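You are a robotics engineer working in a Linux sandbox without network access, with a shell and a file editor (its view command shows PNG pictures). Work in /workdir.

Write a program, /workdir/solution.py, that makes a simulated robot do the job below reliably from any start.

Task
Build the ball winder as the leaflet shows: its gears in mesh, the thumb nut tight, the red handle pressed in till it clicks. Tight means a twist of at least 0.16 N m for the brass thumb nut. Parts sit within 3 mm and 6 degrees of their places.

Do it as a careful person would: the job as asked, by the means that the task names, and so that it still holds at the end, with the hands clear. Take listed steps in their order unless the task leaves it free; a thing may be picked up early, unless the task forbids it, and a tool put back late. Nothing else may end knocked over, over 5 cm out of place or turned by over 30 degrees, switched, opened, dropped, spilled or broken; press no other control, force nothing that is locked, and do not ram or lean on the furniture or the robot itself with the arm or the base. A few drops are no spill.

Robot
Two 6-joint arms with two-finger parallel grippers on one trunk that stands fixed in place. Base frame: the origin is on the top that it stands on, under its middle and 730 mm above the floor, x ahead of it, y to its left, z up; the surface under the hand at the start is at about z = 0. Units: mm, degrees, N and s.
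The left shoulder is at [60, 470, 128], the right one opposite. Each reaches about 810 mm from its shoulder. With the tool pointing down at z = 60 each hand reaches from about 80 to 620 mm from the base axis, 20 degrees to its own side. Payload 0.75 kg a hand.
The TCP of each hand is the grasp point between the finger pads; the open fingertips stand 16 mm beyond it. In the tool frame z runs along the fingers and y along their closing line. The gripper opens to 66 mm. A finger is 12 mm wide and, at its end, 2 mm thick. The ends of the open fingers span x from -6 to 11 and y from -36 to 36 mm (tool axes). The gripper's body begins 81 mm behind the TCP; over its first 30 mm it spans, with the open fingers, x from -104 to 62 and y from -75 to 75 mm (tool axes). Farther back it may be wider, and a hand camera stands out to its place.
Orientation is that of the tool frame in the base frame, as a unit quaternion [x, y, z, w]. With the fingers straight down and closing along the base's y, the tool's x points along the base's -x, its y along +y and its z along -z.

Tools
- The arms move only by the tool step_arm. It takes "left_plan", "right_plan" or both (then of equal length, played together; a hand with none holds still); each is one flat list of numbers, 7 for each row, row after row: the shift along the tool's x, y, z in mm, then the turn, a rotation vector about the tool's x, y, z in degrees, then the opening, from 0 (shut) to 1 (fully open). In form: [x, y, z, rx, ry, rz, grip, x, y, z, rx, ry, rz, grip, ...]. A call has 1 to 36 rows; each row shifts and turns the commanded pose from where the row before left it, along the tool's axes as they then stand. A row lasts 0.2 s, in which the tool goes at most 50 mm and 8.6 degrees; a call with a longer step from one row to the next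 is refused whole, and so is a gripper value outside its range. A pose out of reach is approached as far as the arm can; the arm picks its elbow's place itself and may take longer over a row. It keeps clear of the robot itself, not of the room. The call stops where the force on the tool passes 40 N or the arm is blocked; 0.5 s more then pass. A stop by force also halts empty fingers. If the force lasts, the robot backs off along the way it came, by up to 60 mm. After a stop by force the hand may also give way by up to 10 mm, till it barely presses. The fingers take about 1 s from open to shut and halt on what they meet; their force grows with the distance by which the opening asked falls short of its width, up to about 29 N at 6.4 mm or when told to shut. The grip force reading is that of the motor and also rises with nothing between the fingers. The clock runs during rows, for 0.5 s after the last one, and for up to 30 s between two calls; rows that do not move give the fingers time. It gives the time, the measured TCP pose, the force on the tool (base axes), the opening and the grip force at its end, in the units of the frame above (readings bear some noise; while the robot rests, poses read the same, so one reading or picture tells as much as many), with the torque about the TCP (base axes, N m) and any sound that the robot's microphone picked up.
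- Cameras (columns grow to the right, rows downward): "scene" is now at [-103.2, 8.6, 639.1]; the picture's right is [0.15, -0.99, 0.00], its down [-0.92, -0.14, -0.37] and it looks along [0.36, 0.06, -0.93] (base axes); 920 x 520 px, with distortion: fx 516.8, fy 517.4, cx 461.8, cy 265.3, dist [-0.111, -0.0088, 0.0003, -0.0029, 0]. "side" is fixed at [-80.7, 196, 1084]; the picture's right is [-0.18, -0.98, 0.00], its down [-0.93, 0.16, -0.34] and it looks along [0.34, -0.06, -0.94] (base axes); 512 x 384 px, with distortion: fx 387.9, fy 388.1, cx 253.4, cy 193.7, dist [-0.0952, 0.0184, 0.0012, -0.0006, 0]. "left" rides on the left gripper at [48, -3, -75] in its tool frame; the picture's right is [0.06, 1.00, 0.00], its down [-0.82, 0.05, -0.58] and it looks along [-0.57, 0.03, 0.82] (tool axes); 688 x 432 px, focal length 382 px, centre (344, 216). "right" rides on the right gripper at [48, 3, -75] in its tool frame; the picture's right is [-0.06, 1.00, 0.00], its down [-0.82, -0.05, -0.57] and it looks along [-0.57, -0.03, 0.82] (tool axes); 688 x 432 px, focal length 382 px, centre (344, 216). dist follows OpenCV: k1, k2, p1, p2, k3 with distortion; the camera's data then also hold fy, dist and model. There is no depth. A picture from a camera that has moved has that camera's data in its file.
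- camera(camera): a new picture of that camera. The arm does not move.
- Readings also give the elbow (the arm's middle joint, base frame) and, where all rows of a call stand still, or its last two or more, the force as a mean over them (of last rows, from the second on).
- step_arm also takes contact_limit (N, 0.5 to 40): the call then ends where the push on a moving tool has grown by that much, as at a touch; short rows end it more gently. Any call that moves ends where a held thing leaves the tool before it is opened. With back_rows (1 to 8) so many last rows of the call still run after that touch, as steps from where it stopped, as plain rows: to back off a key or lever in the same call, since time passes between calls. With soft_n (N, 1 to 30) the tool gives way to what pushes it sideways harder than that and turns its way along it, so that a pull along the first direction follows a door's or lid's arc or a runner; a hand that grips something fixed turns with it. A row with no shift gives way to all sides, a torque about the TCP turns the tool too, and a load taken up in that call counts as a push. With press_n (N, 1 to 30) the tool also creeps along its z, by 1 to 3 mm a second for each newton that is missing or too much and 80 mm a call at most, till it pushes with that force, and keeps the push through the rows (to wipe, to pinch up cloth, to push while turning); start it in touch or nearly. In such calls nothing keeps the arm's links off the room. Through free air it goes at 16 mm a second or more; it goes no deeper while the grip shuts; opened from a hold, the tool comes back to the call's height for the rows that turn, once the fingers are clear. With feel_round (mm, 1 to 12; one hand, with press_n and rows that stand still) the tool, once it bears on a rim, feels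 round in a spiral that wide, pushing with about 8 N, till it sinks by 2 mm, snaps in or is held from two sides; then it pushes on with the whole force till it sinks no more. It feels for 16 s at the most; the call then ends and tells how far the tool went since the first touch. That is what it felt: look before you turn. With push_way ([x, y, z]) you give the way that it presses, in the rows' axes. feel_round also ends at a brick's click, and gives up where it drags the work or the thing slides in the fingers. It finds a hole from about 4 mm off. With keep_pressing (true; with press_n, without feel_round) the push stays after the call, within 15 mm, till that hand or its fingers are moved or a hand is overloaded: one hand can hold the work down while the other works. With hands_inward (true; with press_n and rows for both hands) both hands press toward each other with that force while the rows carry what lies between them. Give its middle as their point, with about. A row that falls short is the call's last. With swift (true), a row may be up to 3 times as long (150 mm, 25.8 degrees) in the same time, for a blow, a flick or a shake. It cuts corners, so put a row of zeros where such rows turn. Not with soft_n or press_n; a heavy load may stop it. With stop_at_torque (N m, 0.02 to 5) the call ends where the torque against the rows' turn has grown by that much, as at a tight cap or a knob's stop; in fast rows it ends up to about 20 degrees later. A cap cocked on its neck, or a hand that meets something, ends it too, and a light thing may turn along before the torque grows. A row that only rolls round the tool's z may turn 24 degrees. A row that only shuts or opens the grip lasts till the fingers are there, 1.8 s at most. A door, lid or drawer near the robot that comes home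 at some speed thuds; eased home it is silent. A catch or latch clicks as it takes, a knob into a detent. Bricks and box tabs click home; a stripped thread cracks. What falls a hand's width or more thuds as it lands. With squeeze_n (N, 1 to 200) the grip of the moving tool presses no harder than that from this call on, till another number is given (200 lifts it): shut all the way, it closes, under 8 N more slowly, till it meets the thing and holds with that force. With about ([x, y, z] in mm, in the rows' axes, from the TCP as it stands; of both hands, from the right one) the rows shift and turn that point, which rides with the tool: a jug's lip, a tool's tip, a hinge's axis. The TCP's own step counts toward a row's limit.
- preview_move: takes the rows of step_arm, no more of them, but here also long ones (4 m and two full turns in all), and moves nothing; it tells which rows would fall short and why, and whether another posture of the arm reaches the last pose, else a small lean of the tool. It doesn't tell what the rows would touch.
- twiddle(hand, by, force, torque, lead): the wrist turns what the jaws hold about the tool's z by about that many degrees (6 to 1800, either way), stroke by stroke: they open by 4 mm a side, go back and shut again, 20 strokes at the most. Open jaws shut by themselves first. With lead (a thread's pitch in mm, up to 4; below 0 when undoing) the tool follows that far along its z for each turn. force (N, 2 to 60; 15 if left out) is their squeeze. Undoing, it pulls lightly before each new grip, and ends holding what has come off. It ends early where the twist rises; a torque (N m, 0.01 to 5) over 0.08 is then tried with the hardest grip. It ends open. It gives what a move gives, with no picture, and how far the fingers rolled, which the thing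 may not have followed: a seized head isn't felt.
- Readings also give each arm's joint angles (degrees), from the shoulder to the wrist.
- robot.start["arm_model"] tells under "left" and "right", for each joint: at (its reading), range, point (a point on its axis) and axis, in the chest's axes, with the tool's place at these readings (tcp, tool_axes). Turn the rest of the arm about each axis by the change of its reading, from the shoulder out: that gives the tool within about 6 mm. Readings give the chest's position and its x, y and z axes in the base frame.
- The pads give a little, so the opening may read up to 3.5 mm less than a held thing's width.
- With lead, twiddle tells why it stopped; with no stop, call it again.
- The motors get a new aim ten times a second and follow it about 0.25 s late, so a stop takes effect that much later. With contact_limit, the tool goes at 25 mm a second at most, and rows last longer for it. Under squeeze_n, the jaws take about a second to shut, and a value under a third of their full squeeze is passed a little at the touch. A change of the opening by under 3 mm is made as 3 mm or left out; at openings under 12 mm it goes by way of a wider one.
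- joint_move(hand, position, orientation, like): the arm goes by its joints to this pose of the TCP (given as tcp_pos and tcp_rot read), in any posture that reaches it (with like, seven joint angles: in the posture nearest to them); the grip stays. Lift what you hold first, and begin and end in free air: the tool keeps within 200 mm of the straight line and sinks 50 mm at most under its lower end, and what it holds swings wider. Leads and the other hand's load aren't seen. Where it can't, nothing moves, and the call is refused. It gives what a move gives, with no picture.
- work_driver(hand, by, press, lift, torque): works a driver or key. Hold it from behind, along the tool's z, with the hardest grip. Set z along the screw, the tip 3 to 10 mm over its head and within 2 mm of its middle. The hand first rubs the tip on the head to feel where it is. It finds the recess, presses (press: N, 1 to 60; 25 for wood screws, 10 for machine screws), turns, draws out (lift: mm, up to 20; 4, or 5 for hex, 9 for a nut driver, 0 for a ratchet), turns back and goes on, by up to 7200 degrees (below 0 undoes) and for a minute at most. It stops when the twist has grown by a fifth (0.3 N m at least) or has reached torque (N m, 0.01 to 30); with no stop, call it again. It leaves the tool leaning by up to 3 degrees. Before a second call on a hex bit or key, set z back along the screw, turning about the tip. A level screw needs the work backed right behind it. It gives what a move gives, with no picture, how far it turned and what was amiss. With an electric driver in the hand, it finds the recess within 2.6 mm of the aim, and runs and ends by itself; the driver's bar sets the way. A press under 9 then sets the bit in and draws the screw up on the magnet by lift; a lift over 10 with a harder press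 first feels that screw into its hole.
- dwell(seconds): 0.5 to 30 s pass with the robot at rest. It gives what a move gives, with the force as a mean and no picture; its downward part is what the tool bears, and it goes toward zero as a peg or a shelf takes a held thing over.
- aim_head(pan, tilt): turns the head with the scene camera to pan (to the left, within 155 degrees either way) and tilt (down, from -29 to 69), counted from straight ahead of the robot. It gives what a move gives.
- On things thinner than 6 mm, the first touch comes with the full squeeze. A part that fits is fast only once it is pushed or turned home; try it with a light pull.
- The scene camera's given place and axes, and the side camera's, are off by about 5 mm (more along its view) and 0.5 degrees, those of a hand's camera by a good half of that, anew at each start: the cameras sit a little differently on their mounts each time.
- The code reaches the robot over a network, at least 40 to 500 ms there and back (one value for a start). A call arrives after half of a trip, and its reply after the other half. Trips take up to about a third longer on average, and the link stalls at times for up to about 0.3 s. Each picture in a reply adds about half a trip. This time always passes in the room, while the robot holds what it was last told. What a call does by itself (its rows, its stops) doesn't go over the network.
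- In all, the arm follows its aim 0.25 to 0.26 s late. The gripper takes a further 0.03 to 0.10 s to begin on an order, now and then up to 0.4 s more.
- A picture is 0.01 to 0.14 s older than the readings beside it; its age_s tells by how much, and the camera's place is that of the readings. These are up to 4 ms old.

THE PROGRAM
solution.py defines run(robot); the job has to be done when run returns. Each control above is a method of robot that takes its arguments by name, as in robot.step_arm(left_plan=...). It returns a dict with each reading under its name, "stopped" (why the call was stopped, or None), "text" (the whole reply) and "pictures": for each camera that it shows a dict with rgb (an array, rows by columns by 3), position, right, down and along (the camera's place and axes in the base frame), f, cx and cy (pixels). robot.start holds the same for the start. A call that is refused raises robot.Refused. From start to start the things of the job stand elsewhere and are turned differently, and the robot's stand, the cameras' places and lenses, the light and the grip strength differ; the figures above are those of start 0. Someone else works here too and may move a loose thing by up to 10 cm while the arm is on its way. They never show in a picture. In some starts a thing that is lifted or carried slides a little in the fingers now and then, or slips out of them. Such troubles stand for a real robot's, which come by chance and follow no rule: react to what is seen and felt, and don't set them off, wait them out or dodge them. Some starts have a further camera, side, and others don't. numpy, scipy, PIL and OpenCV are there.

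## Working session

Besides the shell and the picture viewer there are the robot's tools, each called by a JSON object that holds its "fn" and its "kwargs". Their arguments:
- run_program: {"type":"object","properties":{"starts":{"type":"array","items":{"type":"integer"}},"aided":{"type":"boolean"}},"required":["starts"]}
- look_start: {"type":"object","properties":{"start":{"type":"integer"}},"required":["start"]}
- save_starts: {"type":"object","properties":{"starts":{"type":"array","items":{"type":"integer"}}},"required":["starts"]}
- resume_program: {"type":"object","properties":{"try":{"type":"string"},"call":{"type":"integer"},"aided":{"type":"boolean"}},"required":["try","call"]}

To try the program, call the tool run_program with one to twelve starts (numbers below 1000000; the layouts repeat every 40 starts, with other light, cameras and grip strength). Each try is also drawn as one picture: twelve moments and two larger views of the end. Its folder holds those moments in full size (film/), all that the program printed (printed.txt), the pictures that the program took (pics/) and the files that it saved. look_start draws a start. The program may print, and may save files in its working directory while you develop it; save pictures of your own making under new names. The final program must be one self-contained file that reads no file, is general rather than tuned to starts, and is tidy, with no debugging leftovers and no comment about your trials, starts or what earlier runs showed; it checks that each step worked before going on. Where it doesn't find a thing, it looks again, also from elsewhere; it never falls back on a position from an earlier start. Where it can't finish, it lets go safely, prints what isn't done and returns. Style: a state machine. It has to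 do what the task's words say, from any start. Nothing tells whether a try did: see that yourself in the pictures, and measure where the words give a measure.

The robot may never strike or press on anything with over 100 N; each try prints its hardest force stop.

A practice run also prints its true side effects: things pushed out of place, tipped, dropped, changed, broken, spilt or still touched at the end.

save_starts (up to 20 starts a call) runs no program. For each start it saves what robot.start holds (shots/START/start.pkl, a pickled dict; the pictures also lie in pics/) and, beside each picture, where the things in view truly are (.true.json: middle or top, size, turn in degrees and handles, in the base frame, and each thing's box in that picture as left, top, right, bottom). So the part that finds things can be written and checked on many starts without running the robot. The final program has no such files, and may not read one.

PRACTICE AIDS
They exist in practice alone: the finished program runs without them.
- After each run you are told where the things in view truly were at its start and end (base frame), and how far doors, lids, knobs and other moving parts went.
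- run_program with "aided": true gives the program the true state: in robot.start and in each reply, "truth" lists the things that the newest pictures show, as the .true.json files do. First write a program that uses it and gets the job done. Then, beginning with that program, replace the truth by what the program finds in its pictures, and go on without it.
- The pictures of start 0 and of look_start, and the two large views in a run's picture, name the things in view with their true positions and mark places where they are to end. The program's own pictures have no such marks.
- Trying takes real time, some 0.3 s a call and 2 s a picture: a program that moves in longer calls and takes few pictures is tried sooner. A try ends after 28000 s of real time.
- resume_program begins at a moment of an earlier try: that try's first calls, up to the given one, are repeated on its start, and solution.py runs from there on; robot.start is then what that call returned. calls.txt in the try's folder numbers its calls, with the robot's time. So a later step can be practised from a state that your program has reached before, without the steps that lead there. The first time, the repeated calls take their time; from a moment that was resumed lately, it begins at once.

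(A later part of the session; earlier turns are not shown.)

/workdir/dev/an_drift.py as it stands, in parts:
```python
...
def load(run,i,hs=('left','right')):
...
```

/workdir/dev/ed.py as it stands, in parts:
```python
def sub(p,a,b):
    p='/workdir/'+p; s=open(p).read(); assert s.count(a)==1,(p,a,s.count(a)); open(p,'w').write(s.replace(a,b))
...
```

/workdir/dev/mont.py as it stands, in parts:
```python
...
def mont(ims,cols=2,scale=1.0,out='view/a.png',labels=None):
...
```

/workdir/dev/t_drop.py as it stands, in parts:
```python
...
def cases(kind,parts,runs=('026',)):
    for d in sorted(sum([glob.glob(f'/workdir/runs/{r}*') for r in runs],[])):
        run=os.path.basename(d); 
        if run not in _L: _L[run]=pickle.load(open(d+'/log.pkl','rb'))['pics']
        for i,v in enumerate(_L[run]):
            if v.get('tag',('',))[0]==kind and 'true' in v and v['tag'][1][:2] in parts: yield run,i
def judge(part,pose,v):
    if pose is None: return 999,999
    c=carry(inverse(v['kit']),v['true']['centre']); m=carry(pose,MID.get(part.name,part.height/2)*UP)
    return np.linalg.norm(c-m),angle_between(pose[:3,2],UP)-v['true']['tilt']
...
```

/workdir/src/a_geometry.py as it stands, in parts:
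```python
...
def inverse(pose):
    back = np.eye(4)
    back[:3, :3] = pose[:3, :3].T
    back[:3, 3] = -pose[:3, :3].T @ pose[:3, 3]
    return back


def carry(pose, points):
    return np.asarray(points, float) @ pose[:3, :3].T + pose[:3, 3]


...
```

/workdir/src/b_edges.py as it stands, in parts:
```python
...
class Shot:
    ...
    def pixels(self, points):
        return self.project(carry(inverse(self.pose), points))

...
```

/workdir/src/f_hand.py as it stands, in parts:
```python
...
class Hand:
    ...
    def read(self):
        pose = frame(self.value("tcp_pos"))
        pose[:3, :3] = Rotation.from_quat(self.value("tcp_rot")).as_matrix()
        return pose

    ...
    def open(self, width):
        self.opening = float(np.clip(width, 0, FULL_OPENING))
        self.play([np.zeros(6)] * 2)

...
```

```bash
cd /workdir && cat dev/t_drop.py dev/collect.py dev/base.py dev/dbg.py dev/build.sh dev/ed.py dev/sum.sh dev/tr.sh dev/show.py dev/zoom.py dev/off.py
```

```text
# t_drop.py head|hand parts [shard] : find_part against the truth of the drop set
import sys; _a=sys.argv; sys.argv=sys.argv[:1]
exec(open('/workdir/dev/zoom.py').read()); sys.argv=_a
cv2.setNumThreads(1)
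MID={'yarn guide':52.3}
def cases(kind,parts,runs=('026',)):
    for d in sorted(sum([glob.glob(f'/workdir/runs/{r}*') for r in runs],[])):
        run=os.path.basename(d); 
        if run not in _L: _L[run]=pickle.load(open(d+'/log.pkl','rb'))['pics']
        for i,v in enumerate(_L[run]):
            if v.get('tag',('',))[0]==kind and 'true' in v and v['tag'][1][:2] in parts: yield run,i
def judge(part,pose,v):
    if pose is None: return 999,999
    c=carry(inverse(v['kit']),v['true']['centre']); m=carry(pose,MID.get(part.name,part.height/2)*UP)
    return np.linalg.norm(c-m),angle_between(pose[:3,2],UP)-v['true']['tilt']
def others(v,part): return [s for n,T in v['poses'].items() if n!=part.name for s in placed(T,BY[n].solids)]
if __name__=='__main__' and len(sys.argv)>2:
    kind=sys.argv[1]; rng=np.random.default_rng(0); rows={}; good=n=0; t0=time.time()
    for run,i in cases(kind,sys.argv[2].split(',')):
        v,S=load(run,i); part=BY[v['tag'][1]]
        if 'pose' not in v: continue
        sol=FIXTURES+others(v,part); grey=mat_grey(S,sol)
        if grey is None: grey=np.full(3,4.6)
        c=carry(inverse(v['kit']),v['true']['centre'])
        s=find_part(part,S,grey,sol,None if kind=='head' else c+rng.normal(size=3)*4)
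        e,dt=judge(part,s.pose,v); ok=e<7 and abs(dt)<12; good+=ok; n+=1
        rows.setdefault(part.name,[]).append(f"{run[9:]}:{i} t{v['true']['tilt']} q{s.quality:.2f}"+('' if ok else f' **e{e:.0f}/{dt:.0f}**'))
    for k,r in rows.items(): print(k,'|',' | '.join(r))
    print('good',good,'of',n,'%.1f s each'%((time.time()-t0)/max(n,1)))
# practice only: lets each part fall on its way and takes pictures of where it lies, with the truth
def collect(robot):
    rng=np.random.default_rng()
    START[0]=dict(robot.start,pictures={k:dict(v,rgb=v['rgb'][:8,:8]) for k,v in robot.start['pictures'].items()})
    job=Job(robot); b=job.bench
    try:
        job.find_winder(); order=[GEAR,GUIDE,NUT,HANDLE,WHEEL,SPINDLE]; done={}
        for k,part in enumerate(order):
            try:
                job.todo=order[k:]; job.setbacks=job.grasps=0; job.failed=[]; state=job.survey
                while state.__name__!='route':
                    if state.__name__=='search': raise Setback('skip')
                    state=state()
                hand=job.hand; here=hand.pose; foot=(here@hand.held)[:3,3]; seat=np.array(SEATS[part].place,float)
                shift=(seat-foot)*rng.uniform(.25,1.0); shift[2]=rng.uniform(45,75)
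                b.travel(hand,shifted(here,shift))
                if part in PEGS: hand.look(); PICS[-1]['tag']=('held',part.name)
                hand.glide(hand.pose@frame(turn=(rng.normal()*6,rng.normal()*6,0)))
                hand.open(hand.width+14); hand.load=None; hand.glide(shifted(hand.pose,70*UP)); b.park(hand)
                for pan,tilt in HEAD_VIEWS[1::-1]:
                    shot=b.overview(pan,tilt); PICS[-1]['tag']=('head',part.name)
                tr=PICS[-1]['truth']; tr=tr['things'] if isinstance(tr,dict) else tr
                t=[x for x in tr if x['name']==TN[part.name]]
                if not t: say('LOST',part.name); continue
                c=carry(inverse(b.kit),t[0]['centre']); say('TRUTH',part.name,c.round(),t[0]['tilt'])
                PICS[-1]['true']=PICS[-2]['true']=t[0]
                if not job.locate(part,shot,mat_grey(shot,FIXTURES+b.standing()),c): b.poses[part]=part.resting(frame(c))
                for h,view in list(views_of(b,c))[:2]:
                    b.park(b.other(h)); job.calibrate(h); h.opening=FULL_OPENING; b.travel(h,view); h.look(); PICS[-1].update(tag=('hand',part.name),true=t[0])
            except Setback as e:
                say('skipped',part.name,e)
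                for h in b.hands:
                    h.load=None
                    if not b.parked(h): h.open(FULL_OPENING); h.back_off(50)
    except Exception: say(traceback.format_exc()); print(traceback.format_exc()[-400:])
    finally: save()
import numpy as np, cv2, pickle, sys, json, glob, time, os
from scipy.optimize import least_squares
np.set_printoptions(precision=2,suppress=True,linewidth=200)
sys.path.insert(0,'/workdir/dev')
from mont import mont
from crop import crop
for _f in sorted(glob.glob('/workdir/src/*.py')): exec(compile(open(_f).read(),_f,'exec'))
def tcp(r,h):
    T=np.eye(4); T[:3,:3]=Rotation.from_quat(r[h+'_tcp_rot']).as_matrix(); T[:3,3]=r[h+'_tcp_pos']; return T
def draw(rgb,shot,outl,col=(0,255,0),s=1,rad=14):
    im=rgb
    uv=shot.project(outl[:,:3])
    for u,v in uv:
        if -50<u<2000 and -50<v<2000: cv2.circle(im,(int(((u+.5)*s-.5)*16),int(((v+.5)*s-.5)*16)),rad,col,-1,cv2.LINE_AA,4)
    return im
def big(rgb,s=1,gamma=.75):
    return cv2.resize((255*(rgb/255.)**gamma).astype(np.uint8),None,fx=s,fy=s,interpolation=cv2.INTER_CUBIC)
def start(i): return pickle.load(open(f'/workdir/shots/{i}/start.pkl','rb'))
def truth(i): return {x['name']:x for f in glob.glob(f'/workdir/shots/{i}/pics/*.true.json') for x in json.load(open(f))['things']}
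TN={'small gear':'small gear','crank wheel':'crank wheel','thumb nut':'brass thumb nut','spindle':'yarn spindle','handle':'crank handle','yarn guide':'yarn guide'}
# instrumentation for development runs (exec'd after the sources)
import traceback, functools
LOG=[]; PICS=[]; _tf=open('trace.txt','w'); NCALL=[0]; CHECK={}; T0=time.time(); DEPTH=[0]
def say(*a): print(*a,file=_tf,flush=True)
_call=Bench.call; _pic=Bench.picture; _look=Hand.look
def call(self,name,**k):
    r=_call(self,name,**k); NCALL[0]+=1
    LOG.append((name,k,{a:b for a,b in r.items() if a not in('pictures',)},NCALL[0]))
    extra=[l for l in r['text'].split('\n') if not l.startswith(('t:','left_','right_','left joints','right joints','chest','head','truth','stops so far'))]
    if extra or r['stopped']: say(f'   [{NCALL[0]} t={r["t"]}]',name,{a:b for a,b in k.items() if 'plan' not in a},' / '.join(extra)[:400])
    return r
def picture(self,cam):
    r=self.robot.camera(camera=cam); NCALL[0]+=1; p=r['pictures'][cam]
    PICS.append(dict(cam=cam,pic=p,r={a:b for a,b in self.reading.items() if a not in('pictures','text')},truth=r.get('truth'),call=NCALL[0],poses={q.name:T for q,T in self.poses.items()},kit=self.kit,board=self.board,fits=[])); return p
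def look(self):
    before=self.pose; s=_look(self); PICS[-1].update(pose=s.pose,mount=self.mount,anchored=s.anchored,load=self.load and self.load.name,held=self.held,tool=self.pose,blocked=s.blocked)
    d=twist_of(inverse(before)@self.pose)
    say(f'   [{NCALL[0]}] pic {len(PICS)-1} {self.side[0]} {"" if s.anchored else "LOOSE"} d={np.linalg.norm(d[:3]):.1f}/{np.linalg.norm(d[3:]):.1f} at',self.pose[:3,3].round(1),'w',self.width); return s
_over=Bench.overview
def overview(self,*a,**k):
    s=_over(self,*a,**k)
    if s is not None: PICS[-1].update(pose=s.pose,board=self.board)
    say(f'   [{NCALL[0]}] pic {len(PICS)-1} overview',s is not None,twist_of(inverse(self.board))[[0,1,5]].round(1)); return s
Bench.call=call; Bench.picture=picture; Hand.look=look; Bench.overview=overview
def note(part,s,tag=''):
    if s.pose is None: say('     ',tag,part.name,'none'); return
    PICS[-1]['fits'].append((part.name,s.pose,s.quality))
    say('     ',tag,part.name,'q%.2f'%s.quality,s.pose[:3,3].round(1),'tilt %.1f'%angle_between(s.pose[:3,2],UP),'yaw %.1f'%bearing(s.pose[:3,0]))
def _noting(name,partof):
    f=globals()[name]
    def g(*a,**k):
        DEPTH[0]+=1
        try: s=f(*a,**k)
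        finally: DEPTH[0]-=1
        if not DEPTH[0]: note(partof(a),s,name[:9])
        return s
    globals()[name]=g
_noting('match_near',lambda a:a[0]); _noting('match_again',lambda a:a[0]); _noting('match_lying',lambda a:a[0]); _noting('match_loop',lambda a:GUIDE); _noting('find_part',lambda a:a[0]); _noting('find_crank_hole',lambda a:WHEEL)
_glide=Hand.glide; VERBOSE=[False]
def glide(self,*t,**k):
    s=_glide(self,*t,**k)
    if VERBOSE[0] or STATE[0] in('enter','lower','press'):
        pt=self.held[:3,3] if self.load else np.zeros(3)
        say(f'   [{NCALL[0]}] glide to',carry(t[-1],pt).round(1),'miss',(carry(self.pose,pt)-carry(t[-1],pt)).round(1),(t[-1][:3,:3]@turn_of(inverse(t[-1])@self.pose)).round(1),'F',self.value('force'))
    return s
Hand.glide=glide
_roll=Hand.roll
def roll(self,a,*x,**k):
    s=_roll(self,a,*x,**k)
    if a>0 or a>-100: say(f'   [{NCALL[0]}] roll {a:.0f} Tz',self.value('torque')[2],'j6',self.joints[5].round(),'F',self.value('force'))
    return s
Hand.roll=roll
_push=Hand.push
def push(self,*x,**k):
    _push(self,*x,**k); say(f'   [{NCALL[0]}] push',x,k,'tcp',self.pose[:3,3].round(1),'tilt %.1f'%tilt_of(self.pose),'F',self.value('force'),'T',self.value('torque'))
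Hand.push=push
_settle=Hand.settle
def settle(self,T,**k):
    n=NCALL[0]; _settle(self,T,**k)
    say(f'   [{NCALL[0]}] settle {NCALL[0]-n}x',twist_of(inverse(T)@self.pose)[:3].round(1),'F',self.value('force'))
Hand.settle=settle
STATE=['']
def freeze(job):
    def enc(v):
        if isinstance(v,Part): return ('@part',v.name)
        if isinstance(v,Hand): return ('@hand',v.side)
        if isinstance(v,Hold): return ('@hold',tuple(v))
        if isinstance(v,Grasp): return ('@grasp',[enc(x) for x in v])
        if isinstance(v,list): return [enc(x) for x in v]
        if isinstance(v,dict): return ('@dict',[(enc(a),enc(b)) for a,b in v.items()])
        return v
    b=job.bench
    return pickle.dumps(dict(job=enc({k:v for k,v in vars(job).items() if k!='bench'}),kit=b.kit,board=b.board,poses=enc(b.poses),start=START[0],
        hands=[(enc({k:v for k,v in vars(h).items() if k not in('bench','chain','drift')}),{k:v for k,v in vars(h.drift).items() if k!='chain'}) for h in b.hands]))
def thaw(job,blob):
    b=job.bench; d=pickle.loads(blob); holds=list(TOP_HOLDS.values())+sum(SIDE_HOLDS.values(),[])
    def dec(v):
        if isinstance(v,tuple) and len(v)==2 and isinstance(v[0],str):
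            if v[0]=='@part': return [p for p in PARTS if p.name==v[1]][0]
            if v[0]=='@hand': return getattr(b,v[1])
            if v[0]=='@hold': return min(holds,key=lambda h:np.abs(np.array(h)[:4]-v[1][:4]).sum())
            if v[0]=='@grasp': return Grasp(*[dec(x) for x in v[1]])
            if v[0]=='@dict': return {dec(a):dec(c) for a,c in v[1]}
        if isinstance(v,list): return [dec(x) for x in v]
        return v
    vars(job).update(dec(d['job'])); b.kit=d['kit']; b.board=d.get('board',np.eye(4)); b.placed=True; b.poses=dec(d['poses'])
    for h,(a,c) in zip(b.hands,d['hands']): vars(h).update(dec(a)); vars(h.drift).update(c)
START=[None]; STOP=[None]
def _state(name):
    f=getattr(Job,name)
    @functools.wraps(f)
    def g(self):
        if STOP[0] and STOP[0](self,name): raise KeyboardInterrupt
        STATE[0]=name; CHECK[(NCALL[0],name)]=freeze(self)
        say(f'== {name} [{NCALL[0]}] t={self.bench.reading["t"]} real={time.time()-T0:.0f}',self.todo[0].name if self.todo else '',self.grasp.hand.side if self.grasp else '')
        try: return f(self)
        except Setback as e: say('   SETBACK',e); raise
    setattr(Job,name,g)
import inspect
for _n,_f in list(vars(Job).items()):
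    if inspect.isfunction(_f) and not _n.startswith('_') and _n not in('run','let_go','regrip') and _f.__code__.co_argcount==1: _state(_n)
def save():
    for p in PICS: p['pic']=dict(p['pic'],rgb=cv2.imencode('.jpg',p['pic']['rgb'],[cv2.IMWRITE_JPEG_QUALITY,96 if len(PICS)<170 else 90,cv2.IMWRITE_JPEG_SAMPLING_FACTOR,cv2.IMWRITE_JPEG_SAMPLING_FACTOR_444])[1]); p.pop('blocked',None)
    pickle.dump(dict(log=LOG,pics=PICS,check=CHECK),open('log.pkl','wb'))
def dev_run(robot,resume=None,then=None):
    try:
        if resume:
            run_,call_,name=resume; blob=pickle.load(open(glob.glob(f'/workdir/runs/{run_}*/log.pkl')[0],'rb'))['check'][(call_,name)]
            START[0]=pickle.loads(blob)['start']
            class R:
                start=START[0]; Refused=robot.Refused
                def camera(s,camera): return dict(pictures={camera:START[0]['pictures'][camera]})
            job=Job(R()); job.bench.robot=robot; job.bench.reading=robot.start; thaw(job,blob); NCALL[0]=call_; del PICS[:]
            if then: then(job)
            else: job.run(getattr(job,name))
        else:
            START[0]=dict(robot.start,pictures={k:dict(v,rgb=v['rgb'][:8,:8]) for k,v in robot.start['pictures'].items()})
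            Job(robot).run()
    except KeyboardInterrupt: pass
    except Exception: say(traceback.format_exc()); print(traceback.format_exc()[-600:])
    finally: save()
#!/bin/bash
# build.sh final | dev
cd /workdir
if [ "$1" = final ]; then
python3 - <<'P'
import glob
parts=[open(f).read().strip('\n') for f in sorted(glob.glob('/workdir/src/*.py'))]
s='\n\n\n'.join(parts)+'\n'
s=s.replace("    def run(self, state=None):\n        state = state or self.find_winder\n","    def run(self):\n        state = self.find_winder\n")
open('/workdir/solution.py','w').write(s)
P
else
cat > solution.py <<P
exec(open('/workdir/dev/base.py').read()); exec(open('/workdir/dev/dbg.py').read())
def run(robot): dev_run(robot${2:+,$2})
P
fi
python3 -m py_compile solution.py && wc solution.py
def sub(p,a,b):
    p='/workdir/'+p; s=open(p).read(); assert s.count(a)==1,(p,a,s.count(a)); open(p,'w').write(s.replace(a,b))
def between(p,a,b,new):
    p='/workdir/'+p; s=open(p).read(); assert s.count(a)==1,(p,a,s.count(a)); i=s.index(a); j=s.index(b,i+1) if b else len(s); open(p,'w').write(s[:i]+new+s[j:])
#!/bin/bash
# sum.sh RUN : one line of states per try
for d in /workdir/runs/$1*; do echo "# $(basename $d) $(grep '^==' $d/trace.txt | tail -1)"; 
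awk '/^==/{ if($2=="choose"){printf "\n  %s%s:",$6,$3} else if($2!="route"&&$2!="release"&&$2!="survey"&&$2!="find_winder") printf " %s",substr($2,1,4) substr($3,2,length($3)-2)} /SETBACK/{sub(/ *SETBACK/,""); printf " !!%s!!",$0} /LOOSE/{printf "~"} /heard/{n=split($0,a,"heard: "); printf " <%s>",a[2]} /Traceback/{printf " CRASH"} END{print ""}' $d/trace.txt; done
#!/bin/bash
# tr.sh RUNPREFIX [from-pattern] : compact trace
f=$(ls -d /workdir/runs/$1* | tail -1)/trace.txt
sed -n "/${2:-.}/,\$p" $f | grep -v "{} stops so far: [0-9]*, the hardest at [0-9]* N$" | sed 's/match_nea //; s/match_aga //; s/; the commanded pose is now the measured one//; s/  */ /g; s/\[ /[/g' | cut -c1-${3:-200}
exec(open('/workdir/dev/base.py').read())
run=sorted(glob.glob(f'/workdir/runs/{sys.argv[1]}*'))[-1]
P=pickle.load(open(run+'/log.pkl','rb'))['pics']; BY={p.name:p for p in PARTS}; ims=[]; idx=list(eval(sys.argv[2]))
for i in idx:
    v=P[i]; v['pic']['rgb']=cv2.imdecode(v['pic']['rgb'],1) if v['pic']['rgb'].ndim<3 else v['pic']['rgb']; S=Shot(v['pic']); im=big(v['pic']['rgb'])
    if 'pose' in v:
        S.pose=v['pose']; back=inverse(S.pose)
        if v['cam']!='scene': S.blocked=finger_cover(S,v['mount'],v['r'][v['cam']+'_grip_width'])
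        sol=[s for n,T,q in v['fits'] for s in placed(T,BY[n].solids)]+[s for n,T in v['poses'].items() for s in placed(T,BY[n].solids)]
        e=moved(back,kit_edges(np.vstack([BASE_OUTLINE,moved(v.get("board",np.eye(4)),BOARD_OUTLINE)]),S.pose[:3,3],sol)); draw(im,S,e[S.sees(e[:,:3])],(255,0,255))
        for n,T,q in v['fits']:
            e=moved(back@T,part_edges(BY[n],S.pose[:3,3],T,FIXTURES)); draw(im,S,e[S.sees(e[:,:3])])
    ims.append(im if v['cam']!='scene' else cv2.resize(im,(688,389),interpolation=cv2.INTER_AREA))
mont(ims,int(sys.argv[3]) if len(sys.argv)>3 else 3,float(sys.argv[4]) if len(sys.argv)>4 else 1.0,labels=[f"{i} {P[i]['cam']}" for i in idx])
exec(open('/workdir/dev/base.py').read())
BY={p.name:p for p in PARTS}; _L={}
def load(run,i):
    if run not in _L: _L[run]=pickle.load(open(sorted(glob.glob(f'/workdir/runs/{run}*'))[-1]+'/log.pkl','rb'))['pics']
    v=_L[run][i]
    if v['pic']['rgb'].ndim<3: v['pic']['rgb']=cv2.imdecode(v['pic']['rgb'],1)
    S=Shot(v['pic'])
    if 'pose' in v: S.pose=v['pose']
    if 'mount' in v: S.blocked=finger_cover(S,v['mount'],v['r'][v['cam']+'_grip_width']); S.anchored=v['anchored']
    return v,S
def zoom(v,S,items,box,s=3,gamma=.6):
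    im=big(v['pic']['rgb'],s,gamma); back=inverse(S.pose)
    for part,T,col in items:
        e=moved(back@T,part_edges(part,S.pose[:3,3],T,FIXTURES)); draw(im,S,e[S.sees(e[:,:3])],col,s,16)
    x0,y0,x1,y1=[int(b*s) for b in box]; return im[y0:y1,x0:x1]
if __name__=='__main__' and len(sys.argv)>1:
    ims=[];labs=[]
    for run,i in eval(sys.argv[1]):
        v,S=load(run,i); items=[(BY[v['load']],v['tool']@v['held'],(0,255,0))] if v.get('load') and len(sys.argv)<5 else []
        ims.append(zoom(v,S,items,eval(sys.argv[2]))); labs.append(f'{run[1:3]}.{run[9:]}:{i}')
    mont(ims,int(sys.argv[3]),1.0,labels=labs)
import sys,os; _a=sys.argv; sys.argv=sys.argv[:1]
exec(open('/workdir/dev/zoom.py').read()); sys.argv=_a
os.makedirs('/tmp/off',exist_ok=True); os.chdir('/tmp/off')
exec(open('/workdir/dev/dbg.py').read())
def revive(run,call,name,at=None):
    """The job as it stood when a state began, with the readings of call `at`."""
    d=pickle.load(open(glob.glob(f'/workdir/runs/{run}*/log.pkl')[0],'rb')); blob=d['check'][(call,name)]
    START[0]=pickle.loads(blob)['start']
    class R:
        start=START[0]; Refused=RuntimeError
        def camera(s,camera): return dict(pictures={camera:START[0]['pictures'][camera]})
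    job=Job(R()); thaw(job,blob)
    job.bench.reading=[r for n,k,r,c in d['log'] if c<=(at or call)][-1]
    return job
```

```bash
cd /workdir && ls runs | tail -30 && python3 - <<'E'
import pickle
d=pickle.load(open('runs/026_start0/log.pkl','rb'))['pics']
for i,v in enumerate(d):
    if 'true' in v:
        print(i,v['tag'],v['true']); 
tr=[v for v in d if 'true' in v][0]['truth']
for t in (tr['things'] if isinstance(tr,dict) else tr): print(t)
E
```

```text
024_start50
024_start57
024_start61
024_start62
024_start65
024_start67
024_start72
024_start77
025_start100
025_start102
025_start103
025_start85
025_start88
025_start89
025_start91
025_start92
025_start93
025_start94
025_start96
025_start99
026_start0
026_start1
026_start100
026_start103
026_start15
026_start2
026_start3
026_start4
026_start7
026_start85
11 ('head', 'small gear') {'name': 'small gear', 'centre': [159.0, 10.0, 60.0], 'size': [55.0, 54.0, 22.0], 'yaw': 82.0, 'tilt': 31, 'foot_top_z': [30.0, 89.0]}
12 ('head', 'small gear') {'name': 'small gear', 'centre': [159.0, 10.0, 60.0], 'size': [55.0, 54.0, 22.0], 'yaw': 82.0, 'tilt': 31, 'foot_top_z': [30.0, 89.0]}
17 ('hand', 'small gear') {'name': 'small gear', 'centre': [159.0, 10.0, 60.0], 'size': [55.0, 54.0, 22.0], 'yaw': 82.0, 'tilt': 31, 'foot_top_z': [30.0, 89.0]}
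18 ('hand', 'small gear') {'name': 'small gear', 'centre': [159.0, 10.0, 60.0], 'size': [55.0, 54.0, 22.0], 'yaw': 82.0, 'tilt': 31, 'foot_top_z': [30.0, 89.0]}
24 ('head', 'yarn guide') {'name': 'yarn guide', 'centre': [251.0, 230.0, 34.0], 'size': [14.0, 23.0, 105.0], 'yaw': -102.0, 'tilt': 89, 'foot_top_z': [21.0, 47.0]}
25 ('head', 'yarn guide') {'name': 'yarn guide', 'centre': [251.0, 230.0, 34.0], 'size': [14.0, 23.0, 105.0], 'yaw': -102.0, 'tilt': 89, 'foot_top_z': [21.0, 47.0]}
26 ('hand', 'yarn guide') {'name': 'yarn guide', 'centre': [251.0, 230.0, 34.0], 'size': [14.0, 23.0, 105.0], 'yaw': -102.0, 'tilt': 89, 'foot_top_z': [21.0, 47.0]}
27 ('hand', 'yarn guide') {'name': 'yarn guide', 'centre': [251.0, 230.0, 34.0], 'size': [14.0, 23.0, 105.0], 'yaw': -102.0, 'tilt': 89, 'foot_top_z': [21.0, 47.0]}
32 ('head', 'thumb nut') {'name': 'brass thumb nut', 'centre': [179.0, -93.0, 44.0], 'size': [27.0, 27.0, 14.0], 'yaw': 125.0, 'tilt': 180, 'foot_top_z': [37.0, 51.0]}
33 ('head', 'thumb nut') {'name': 'brass thumb nut', 'centre': [179.0, -93.0, 44.0], 'size': [27.0, 27.0, 14.0], 'yaw': 125.0, 'tilt': 180, 'foot_top_z': [37.0, 51.0]}
34 ('hand', 'thumb nut') {'name': 'brass thumb nut', 'centre': [179.0, -93.0, 44.0], 'size': [27.0, 27.0, 14.0], 'yaw': 125.0, 'tilt': 180, 'foot_top_z': [37.0, 51.0]}
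35 ('hand', 'thumb nut') {'name': 'brass thumb nut', 'centre': [179.0, -93.0, 44.0], 'size': [27.0, 27.0, 14.0], 'yaw': 125.0, 'tilt': 180, 'foot_top_z': [37.0, 51.0]}
41 ('head', 'handle') {'name': 'crank handle', 'centre': [65.0, 36.0, 13.0], 'size': [19.0, 19.0, 71.0], 'yaw': -20.0, 'tilt': 96, 'foot_top_z': [-3.0, 28.0]}
42 ('head', 'handle') {'name': 'crank handle', 'centre': [65.0, 36.0, 13.0], 'size': [19.0, 19.0, 71.0], 'yaw': -20.0, 'tilt': 96, 'foot_top_z': [-3.0, 28.0]}
47 ('head', 'crank wheel') {'name': 'crank wheel', 'centre': [142.0, -149.0, 43.0], 'size': [111.0, 111.0, 30.0], 'yaw': -89.0, 'tilt': 22, 'foot_top_z': [4.0, 82.0]}
48 ('head', 'crank wheel') {'name': 'crank wheel', 'centre': [142.0, -149.0, 43.0], 'size': [111.0, 111.0, 30.0], 'yaw': -89.0, 'tilt': 22, 'foot_top_z': [4.0, 82.0]}
49 ('hand', 'crank wheel') {'name': 'crank wheel', 'centre': [142.0, -149.0, 43.0], 'size': [111.0, 111.0, 30.0], 'yaw': -89.0, 'tilt': 22, 'foot_top_z': [4.0, 82.0]}
50 ('hand', 'crank wheel') {'name': 'crank wheel', 'centre': [142.0, -149.0, 43.0], 'size': [111.0, 111.0, 30.0], 'yaw': -89.0, 'tilt': 22, 'foot_top_z': [4.0, 82.0]}
55 ('head', 'spindle') {'name': 'yarn spindle', 'centre': [136.0, 126.0, 95.0], 'size': [88.0, 88.0, 115.0], 'yaw': 68.0, 'tilt': 0, 'foot_top_z': [37.0, 152.0]}
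56 ('head', 'spindle') {'name': 'yarn spindle', 'centre': [136.0, 126.0, 95.0], 'size': [88.0, 88.0, 115.0], 'yaw': 68.0, 'tilt': 0, 'foot_top_z': [37.0, 152.0]}
57 ('hand', 'spindle') {'name': 'yarn spindle', 'centre': [136.0, 126.0, 95.0], 'size': [88.0, 88.0, 115.0], 'yaw': 68.0, 'tilt': 0, 'foot_top_z': [37.0, 152.0]}
58 ('hand', 'spindle') {'name': 'yarn spindle', 'centre': [136.0, 126.0, 95.0], 'size': [88.0, 88.0, 115.0], 'yaw': 68.0, 'tilt': 0, 'foot_top_z': [37.0, 152.0]}
{'name': 'small gear', 'centre': [159.0, 10.0, 60.0], 'size': [55.0, 54.0, 22.0], 'yaw': 82.0, 'tilt': 31, 'foot_top_z': [30.0, 89.0]}
{'name': 'yarn spindle', 'centre': [124.0, 282.0, 67.0], 'size': [88.0, 88.0, 115.0], 'yaw': 71.0, 'tilt': 0, 'foot_top_z': [9.0, 124.0]}
{'name': 'crank wheel', 'centre': [150.0, -205.0, 24.0], 'size': [111.0, 111.0, 30.0], 'yaw': -90.0, 'tilt': 0, 'foot_top_z': [9.0, 39.0]}
{'name': 'yarn guide', 'centre': [250.0, 270.0, 63.0], 'size': [14.0, 23.0, 105.0], 'yaw': -90.0, 'tilt': 0, 'foot_top_z': [11.0, 116.0]}
{'name': 'brass thumb nut', 'centre': [234.0, -64.0, 16.0], 'size': [27.0, 27.0, 14.0], 'yaw': -77.0, 'tilt': 0, 'foot_top_z': [9.0, 23.0]}
{'name': 'crank handle', 'centre': [203.0, 212.0, 17.0], 'size': [19.0, 19.0, 71.0], 'yaw': 112.0, 'tilt': 86, 'foot_top_z': [3.0, 31.0]}
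{'name': 'ball winder leaflet', 'centre': [460.0, 300.0, 133.0], 'size': [420.0, 193.0, 265.0], 'yaw': -90.0, 'tilt': 0, 'foot_top_z': [0.0, 265.0]}
```

```bash
cd /workdir && python3 - <<'E'
exec(open('dev/ed.py').read())
sub('dev/t_drop.py',"c=carry(inverse(v['kit']),v['true']['centre']); m=","c=centre(v); m=")
sub('dev/t_drop.py',"        c=carry(inverse(v['kit']),v['true']['centre'])\n","        c=centre(v)\n")
sub('dev/t_drop.py',"def judge(","def centre(v): return carry(v['board'],np.array(v['true']['centre'])-(145,25*np.sign(v['kit'][1,3]),0))\ndef judge(")
E
(python3 dev/t_drop.py head sm,th,cr,ha > /tmp/a.txt 2>&1 &) ; python3 dev/t_drop.py hand sm,th,cr,ha; cat /tmp/a.txt
```

```text
small gear | 0:17 t31 q0.46 **e12/119** | 0:18 t31 q0.41 | 1:13 t0 q0.91 | 1:14 t0 q0.89 | 100:13 t24 q0.56 **e12/133** | 100:14 t24 q0.50 **e12/133** | 103:13 t0 q0.84 | 103:14 t0 q0.67 | 15:13 t0 q0.77 | 15:14 t0 q0.81 | 2:13 t180 q0.68 | 2:14 t180 q0.65 | 3:13 t2 q0.76 | 3:14 t2 q0.80 | 4:17 t0 q0.83 | 4:18 t0 q0.76 | 7:13 t2 q0.79 | 7:14 t2 q0.79 | 85:13 t0 q0.84 | 85:14 t0 q0.91
thumb nut | 0:34 t180 q0.59 **e1/-180** | 0:35 t180 q0.57 **e2/-180** | 1:34 t90 q0.47 | 1:35 t90 q0.50 | 100:34 t0 q0.66 | 100:35 t0 q0.72 | 103:34 t0 q0.76 | 103:35 t0 q0.82 | 15:34 t180 q0.57 | 15:35 t180 q0.50 **e1/-180** | 2:34 t180 q0.62 **e1/-180** | 2:35 t180 q0.67 **e1/-180** | 3:34 t0 q0.70 | 3:35 t0 q0.80 | 4:34 t0 q0.74 | 4:35 t0 q0.67 | 7:34 t0 q0.79 | 7:35 t0 q0.80 | 85:34 t0 q0.86 | 85:35 t0 q0.88
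crank wheel | 0:49 t22 q0.81 | 0:50 t22 q0.69 | 1:49 t16 q0.73 | 1:50 t16 q0.71 | 100:49 t16 q0.78 | 100:50 t16 q0.74 | 103:51 t20 q0.79 | 103:52 t20 q0.64 | 15:51 t24 q0.77 | 15:52 t24 q0.65 | 2:51 t17 q0.74 | 2:52 t17 q0.72 | 3:51 t22 q0.75 | 3:52 t22 q0.68 | 4:49 t2 q0.64 | 4:50 t2 q0.72 | 7:51 t28 q0.68 | 7:52 t28 q0.69 | 85:51 t17 q0.72 | 85:52 t17 q0.71
handle | 103:43 t86 q0.74 | 103:44 t86 q0.68 | 15:43 t86 q0.76 | 15:44 t86 q0.85 | 2:43 t86 q0.83 | 2:44 t86 q0.68 | 3:43 t86 q0.72 | 3:44 t86 q0.63 | 7:43 t86 q0.83 | 7:44 t86 q0.83 | 85:43 t86 q0.59 | 85:44 t86 q0.80
good 64 of 72 0.5 s each
small gear | 0:11 t31 q0.43 **e9/124** | 0:12 t31 q0.43 **e10/125** | 1:11 t0 q0.78 | 1:12 t0 q0.77 | 100:11 t24 q0.38 | 100:12 t24 q0.38 | 103:11 t0 q0.76 | 103:12 t0 q0.76 | 15:11 t0 q0.77 | 15:12 t0 q0.77 | 2:11 t180 q0.61 | 2:12 t180 q0.61 | 3:11 t2 q0.74 | 3:12 t2 q0.74 | 4:11 t0 q0.76 | 4:12 t0 q0.77 | 7:11 t2 q0.69 | 7:12 t2 q0.72 | 85:11 t0 q0.74 | 85:12 t0 q0.74
thumb nut | 0:32 t180 q0.70 **e2/-180** | 0:33 t180 q0.76 **e2/-180** | 1:32 t90 q0.53 | 1:33 t90 q0.53 **e4/-46** | 100:32 t0 q0.85 | 100:33 t0 q0.80 | 103:32 t0 q0.89 | 103:33 t0 q0.90 | 15:32 t180 q0.64 **e3/-180** | 15:33 t180 q0.71 **e2/-180** | 2:28 t180 q0.83 **e1/-180** | 2:29 t180 q0.84 **e1/-180** | 3:32 t0 q0.89 | 3:33 t0 q0.83 | 4:32 t0 q0.90 | 4:33 t0 q0.92 | 7:32 t0 q0.87 | 7:33 t0 q0.94 | 85:28 t0 q0.91 | 85:29 t0 q0.88
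handle | 0:41 t96 q0.75 | 0:42 t96 q0.76 | 1:41 t86 q0.92 | 1:42 t86 q0.84 | 100:41 t86 q0.91 | 100:42 t86 q0.93 | 103:41 t86 q0.93 | 103:42 t86 q0.91 | 15:41 t86 q0.88 | 15:42 t86 q0.88 | 2:41 t86 q0.86 | 2:42 t86 q0.87 | 3:41 t86 q0.86 | 3:42 t86 q0.88 | 4:41 t86 q0.74 | 4:42 t86 q0.74 | 7:41 t86 q0.94 | 7:42 t86 q0.88 | 85:41 t86 q0.93 | 85:42 t86 q0.94
crank wheel | 0:47 t22 q0.67 | 0:48 t22 q0.67 | 1:47 t16 q0.61 | 1:48 t16 q0.61 | 100:47 t16 q0.62 | 100:48 t16 q0.63 | 103:49 t20 q0.64 | 103:50 t20 q0.63 | 15:49 t24 q0.62 | 15:50 t24 q0.64 | 2:49 t17 q0.62 | 2:50 t17 q0.59 | 3:49 t22 q0.64 | 3:50 t22 q0.62 | 4:47 t2 q0.80 **e10/-1** | 4:48 t2 q0.79 **e10/-1** | 7:49 t28 q0.62 | 7:50 t28 q0.61 | 85:49 t17 q0.65 | 85:50 t17 q0.63
good 69 of 80 0.3 s each
```

```bash
cd /workdir && cat > /tmp/v.py <<'E'
import sys; a=sys.argv; sys.argv=a[:1]
exec(open('/workdir/dev/t_drop.py').read())
ims=[];labs=[]
for run,i in list(cases(a[1],a[2].split(',')))[::int(a[3])]:
    v,S=load(run,i); im=big(v['pic']['rgb'])
    if a[1]=='head': im=cv2.resize(im,(688,389),interpolation=cv2.INTER_AREA)
    ims.append(im); labs.append(f"{run[9:]}:{i} t{v['true']['tilt']}")
mont(ims,4,float(a[4]),labels=labs)
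E
python3 /tmp/v.py hand sp 1 0.6; cat dev/mont.py
```

```text
import sys,pickle,cv2,numpy as np
def mont(ims,cols=2,scale=1.0,out='view/a.png',labels=None):
    h=max(i.shape[0] for i in ims); w=max(i.shape[1] for i in ims)
    T=[]
    for k,i in enumerate(ims):
        t=np.zeros((h,w,3),np.uint8); t[:i.shape[0],:i.shape[1]]=i
        if scale!=1: t=cv2.resize(t,None,fx=scale,fy=scale,interpolation=cv2.INTER_AREA if scale<1 else cv2.INTER_CUBIC)
        if labels: cv2.putText(t,str(labels[k]),(4,16),cv2.FONT_HERSHEY_SIMPLEX,0.5,(255,0,255),1)
        T.append(t)
    while len(T)%cols: T.append(T[0]*0)
    cv2.imwrite('/workdir/'+out,np.vstack([np.hstack(T[j:j+cols]) for j in range(0,len(T),cols)])[:,:,::-1])
if __name__=='__main__':
    L=pickle.load(open(sys.argv[1]+'/log.pkl','rb'))['shots']
    idx=eval(sys.argv[2])
    mont([L[i]['pic']['rgb'] for i in idx],int(sys.argv[3]),float(sys.argv[4]),sys.argv[5] if len(sys.argv)>5 else 'view/a.png',[f"{i} {L[i]['tag']}" for i in idx])
```

View /workdir/view/a.png

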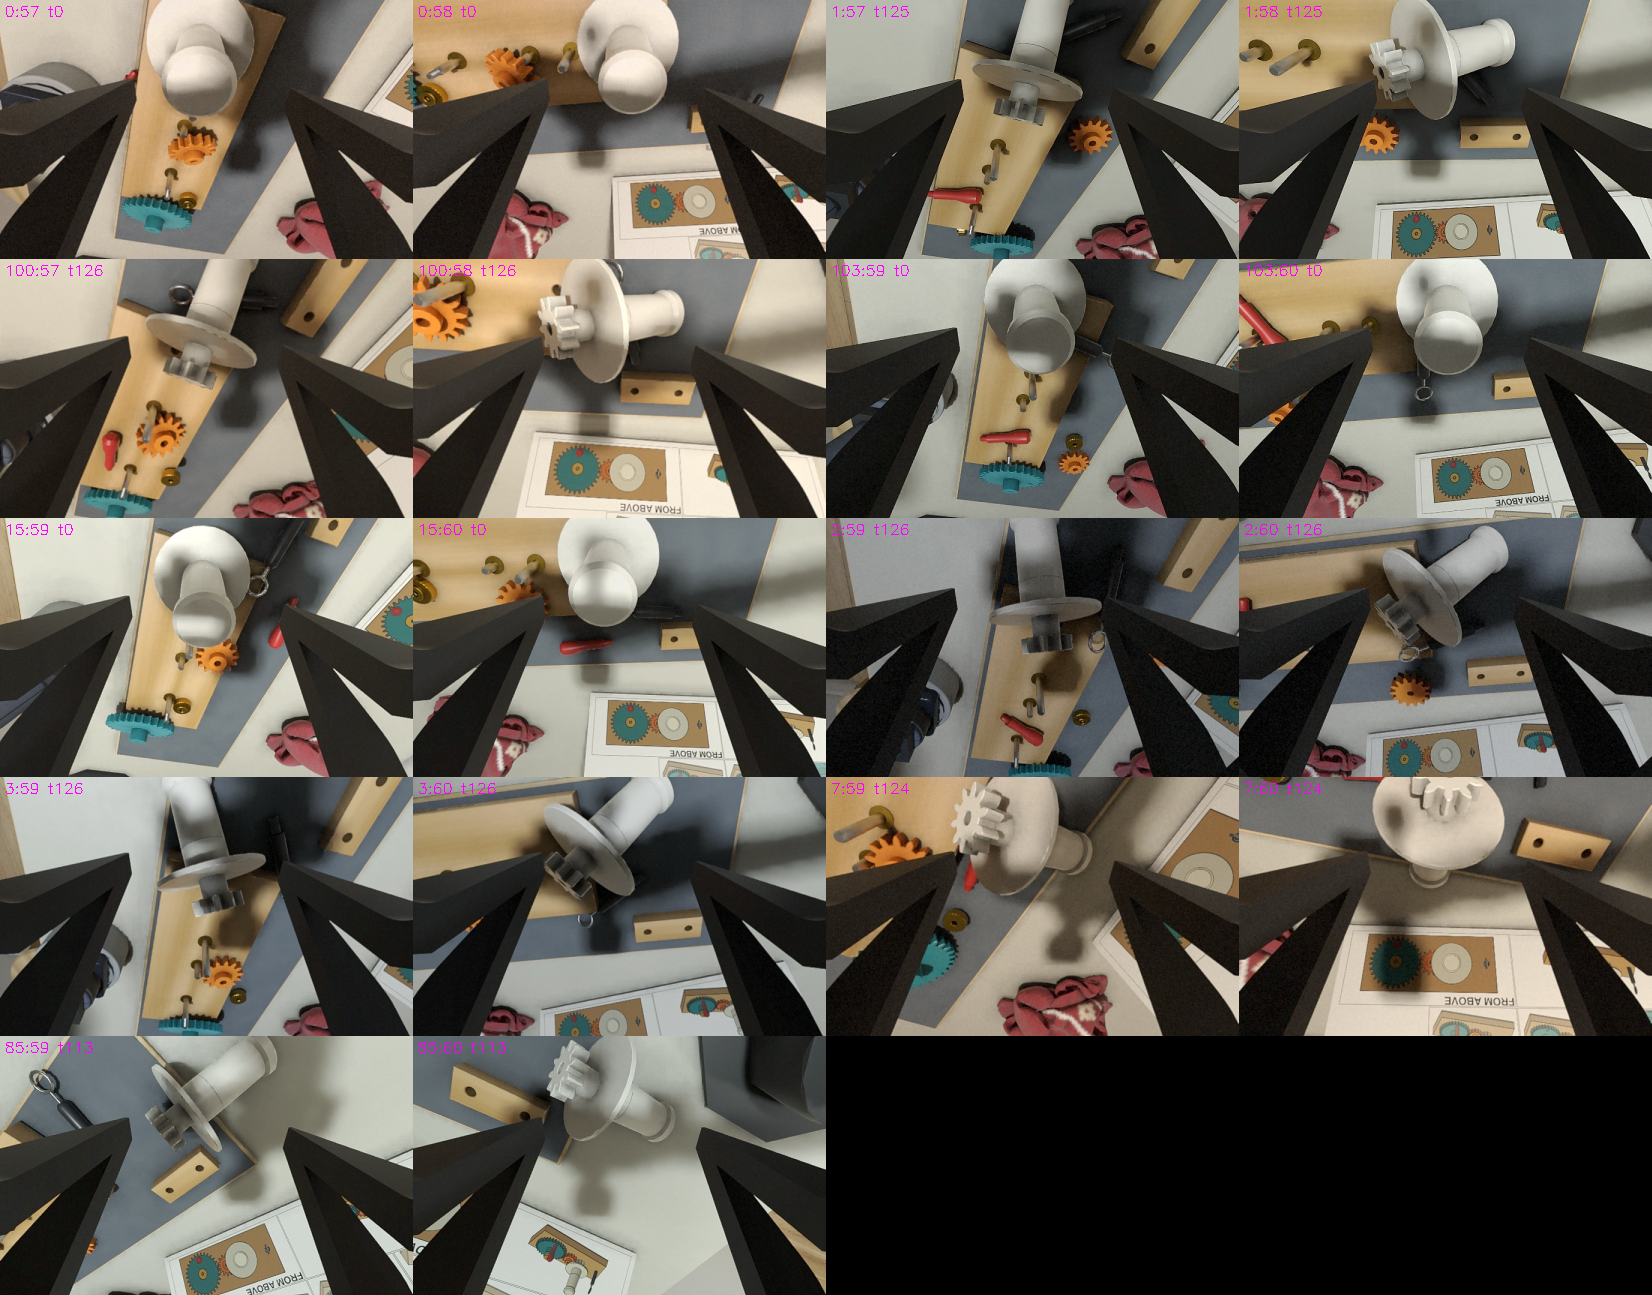

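```bash
cd /workdir && cat > /tmp/v2.py <<'E'
import sys; a=sys.argv; sys.argv=a[:1]
exec(open('/workdir/dev/t_drop.py').read())
ims=[];labs=[]
for p in a[2].split(','):
  for run,i in list(cases(a[1],[p]))[1::2]:
    v,S=load(run,i); im=big(v['pic']['rgb'],2); u,w=(S.pixels(centre(v))*2).astype(int)
    im=np.pad(im,((160,160),(160,160),(0,0)))[w:w+320,u:u+320]
    ims.append(im); labs.append(f"{run[9:]}:{i} t{v['true']['tilt']}")
mont(ims,5,1.0,labels=labs)
E
python3 /tmp/v2.py head ya,sp
```

```text
(no output)
```

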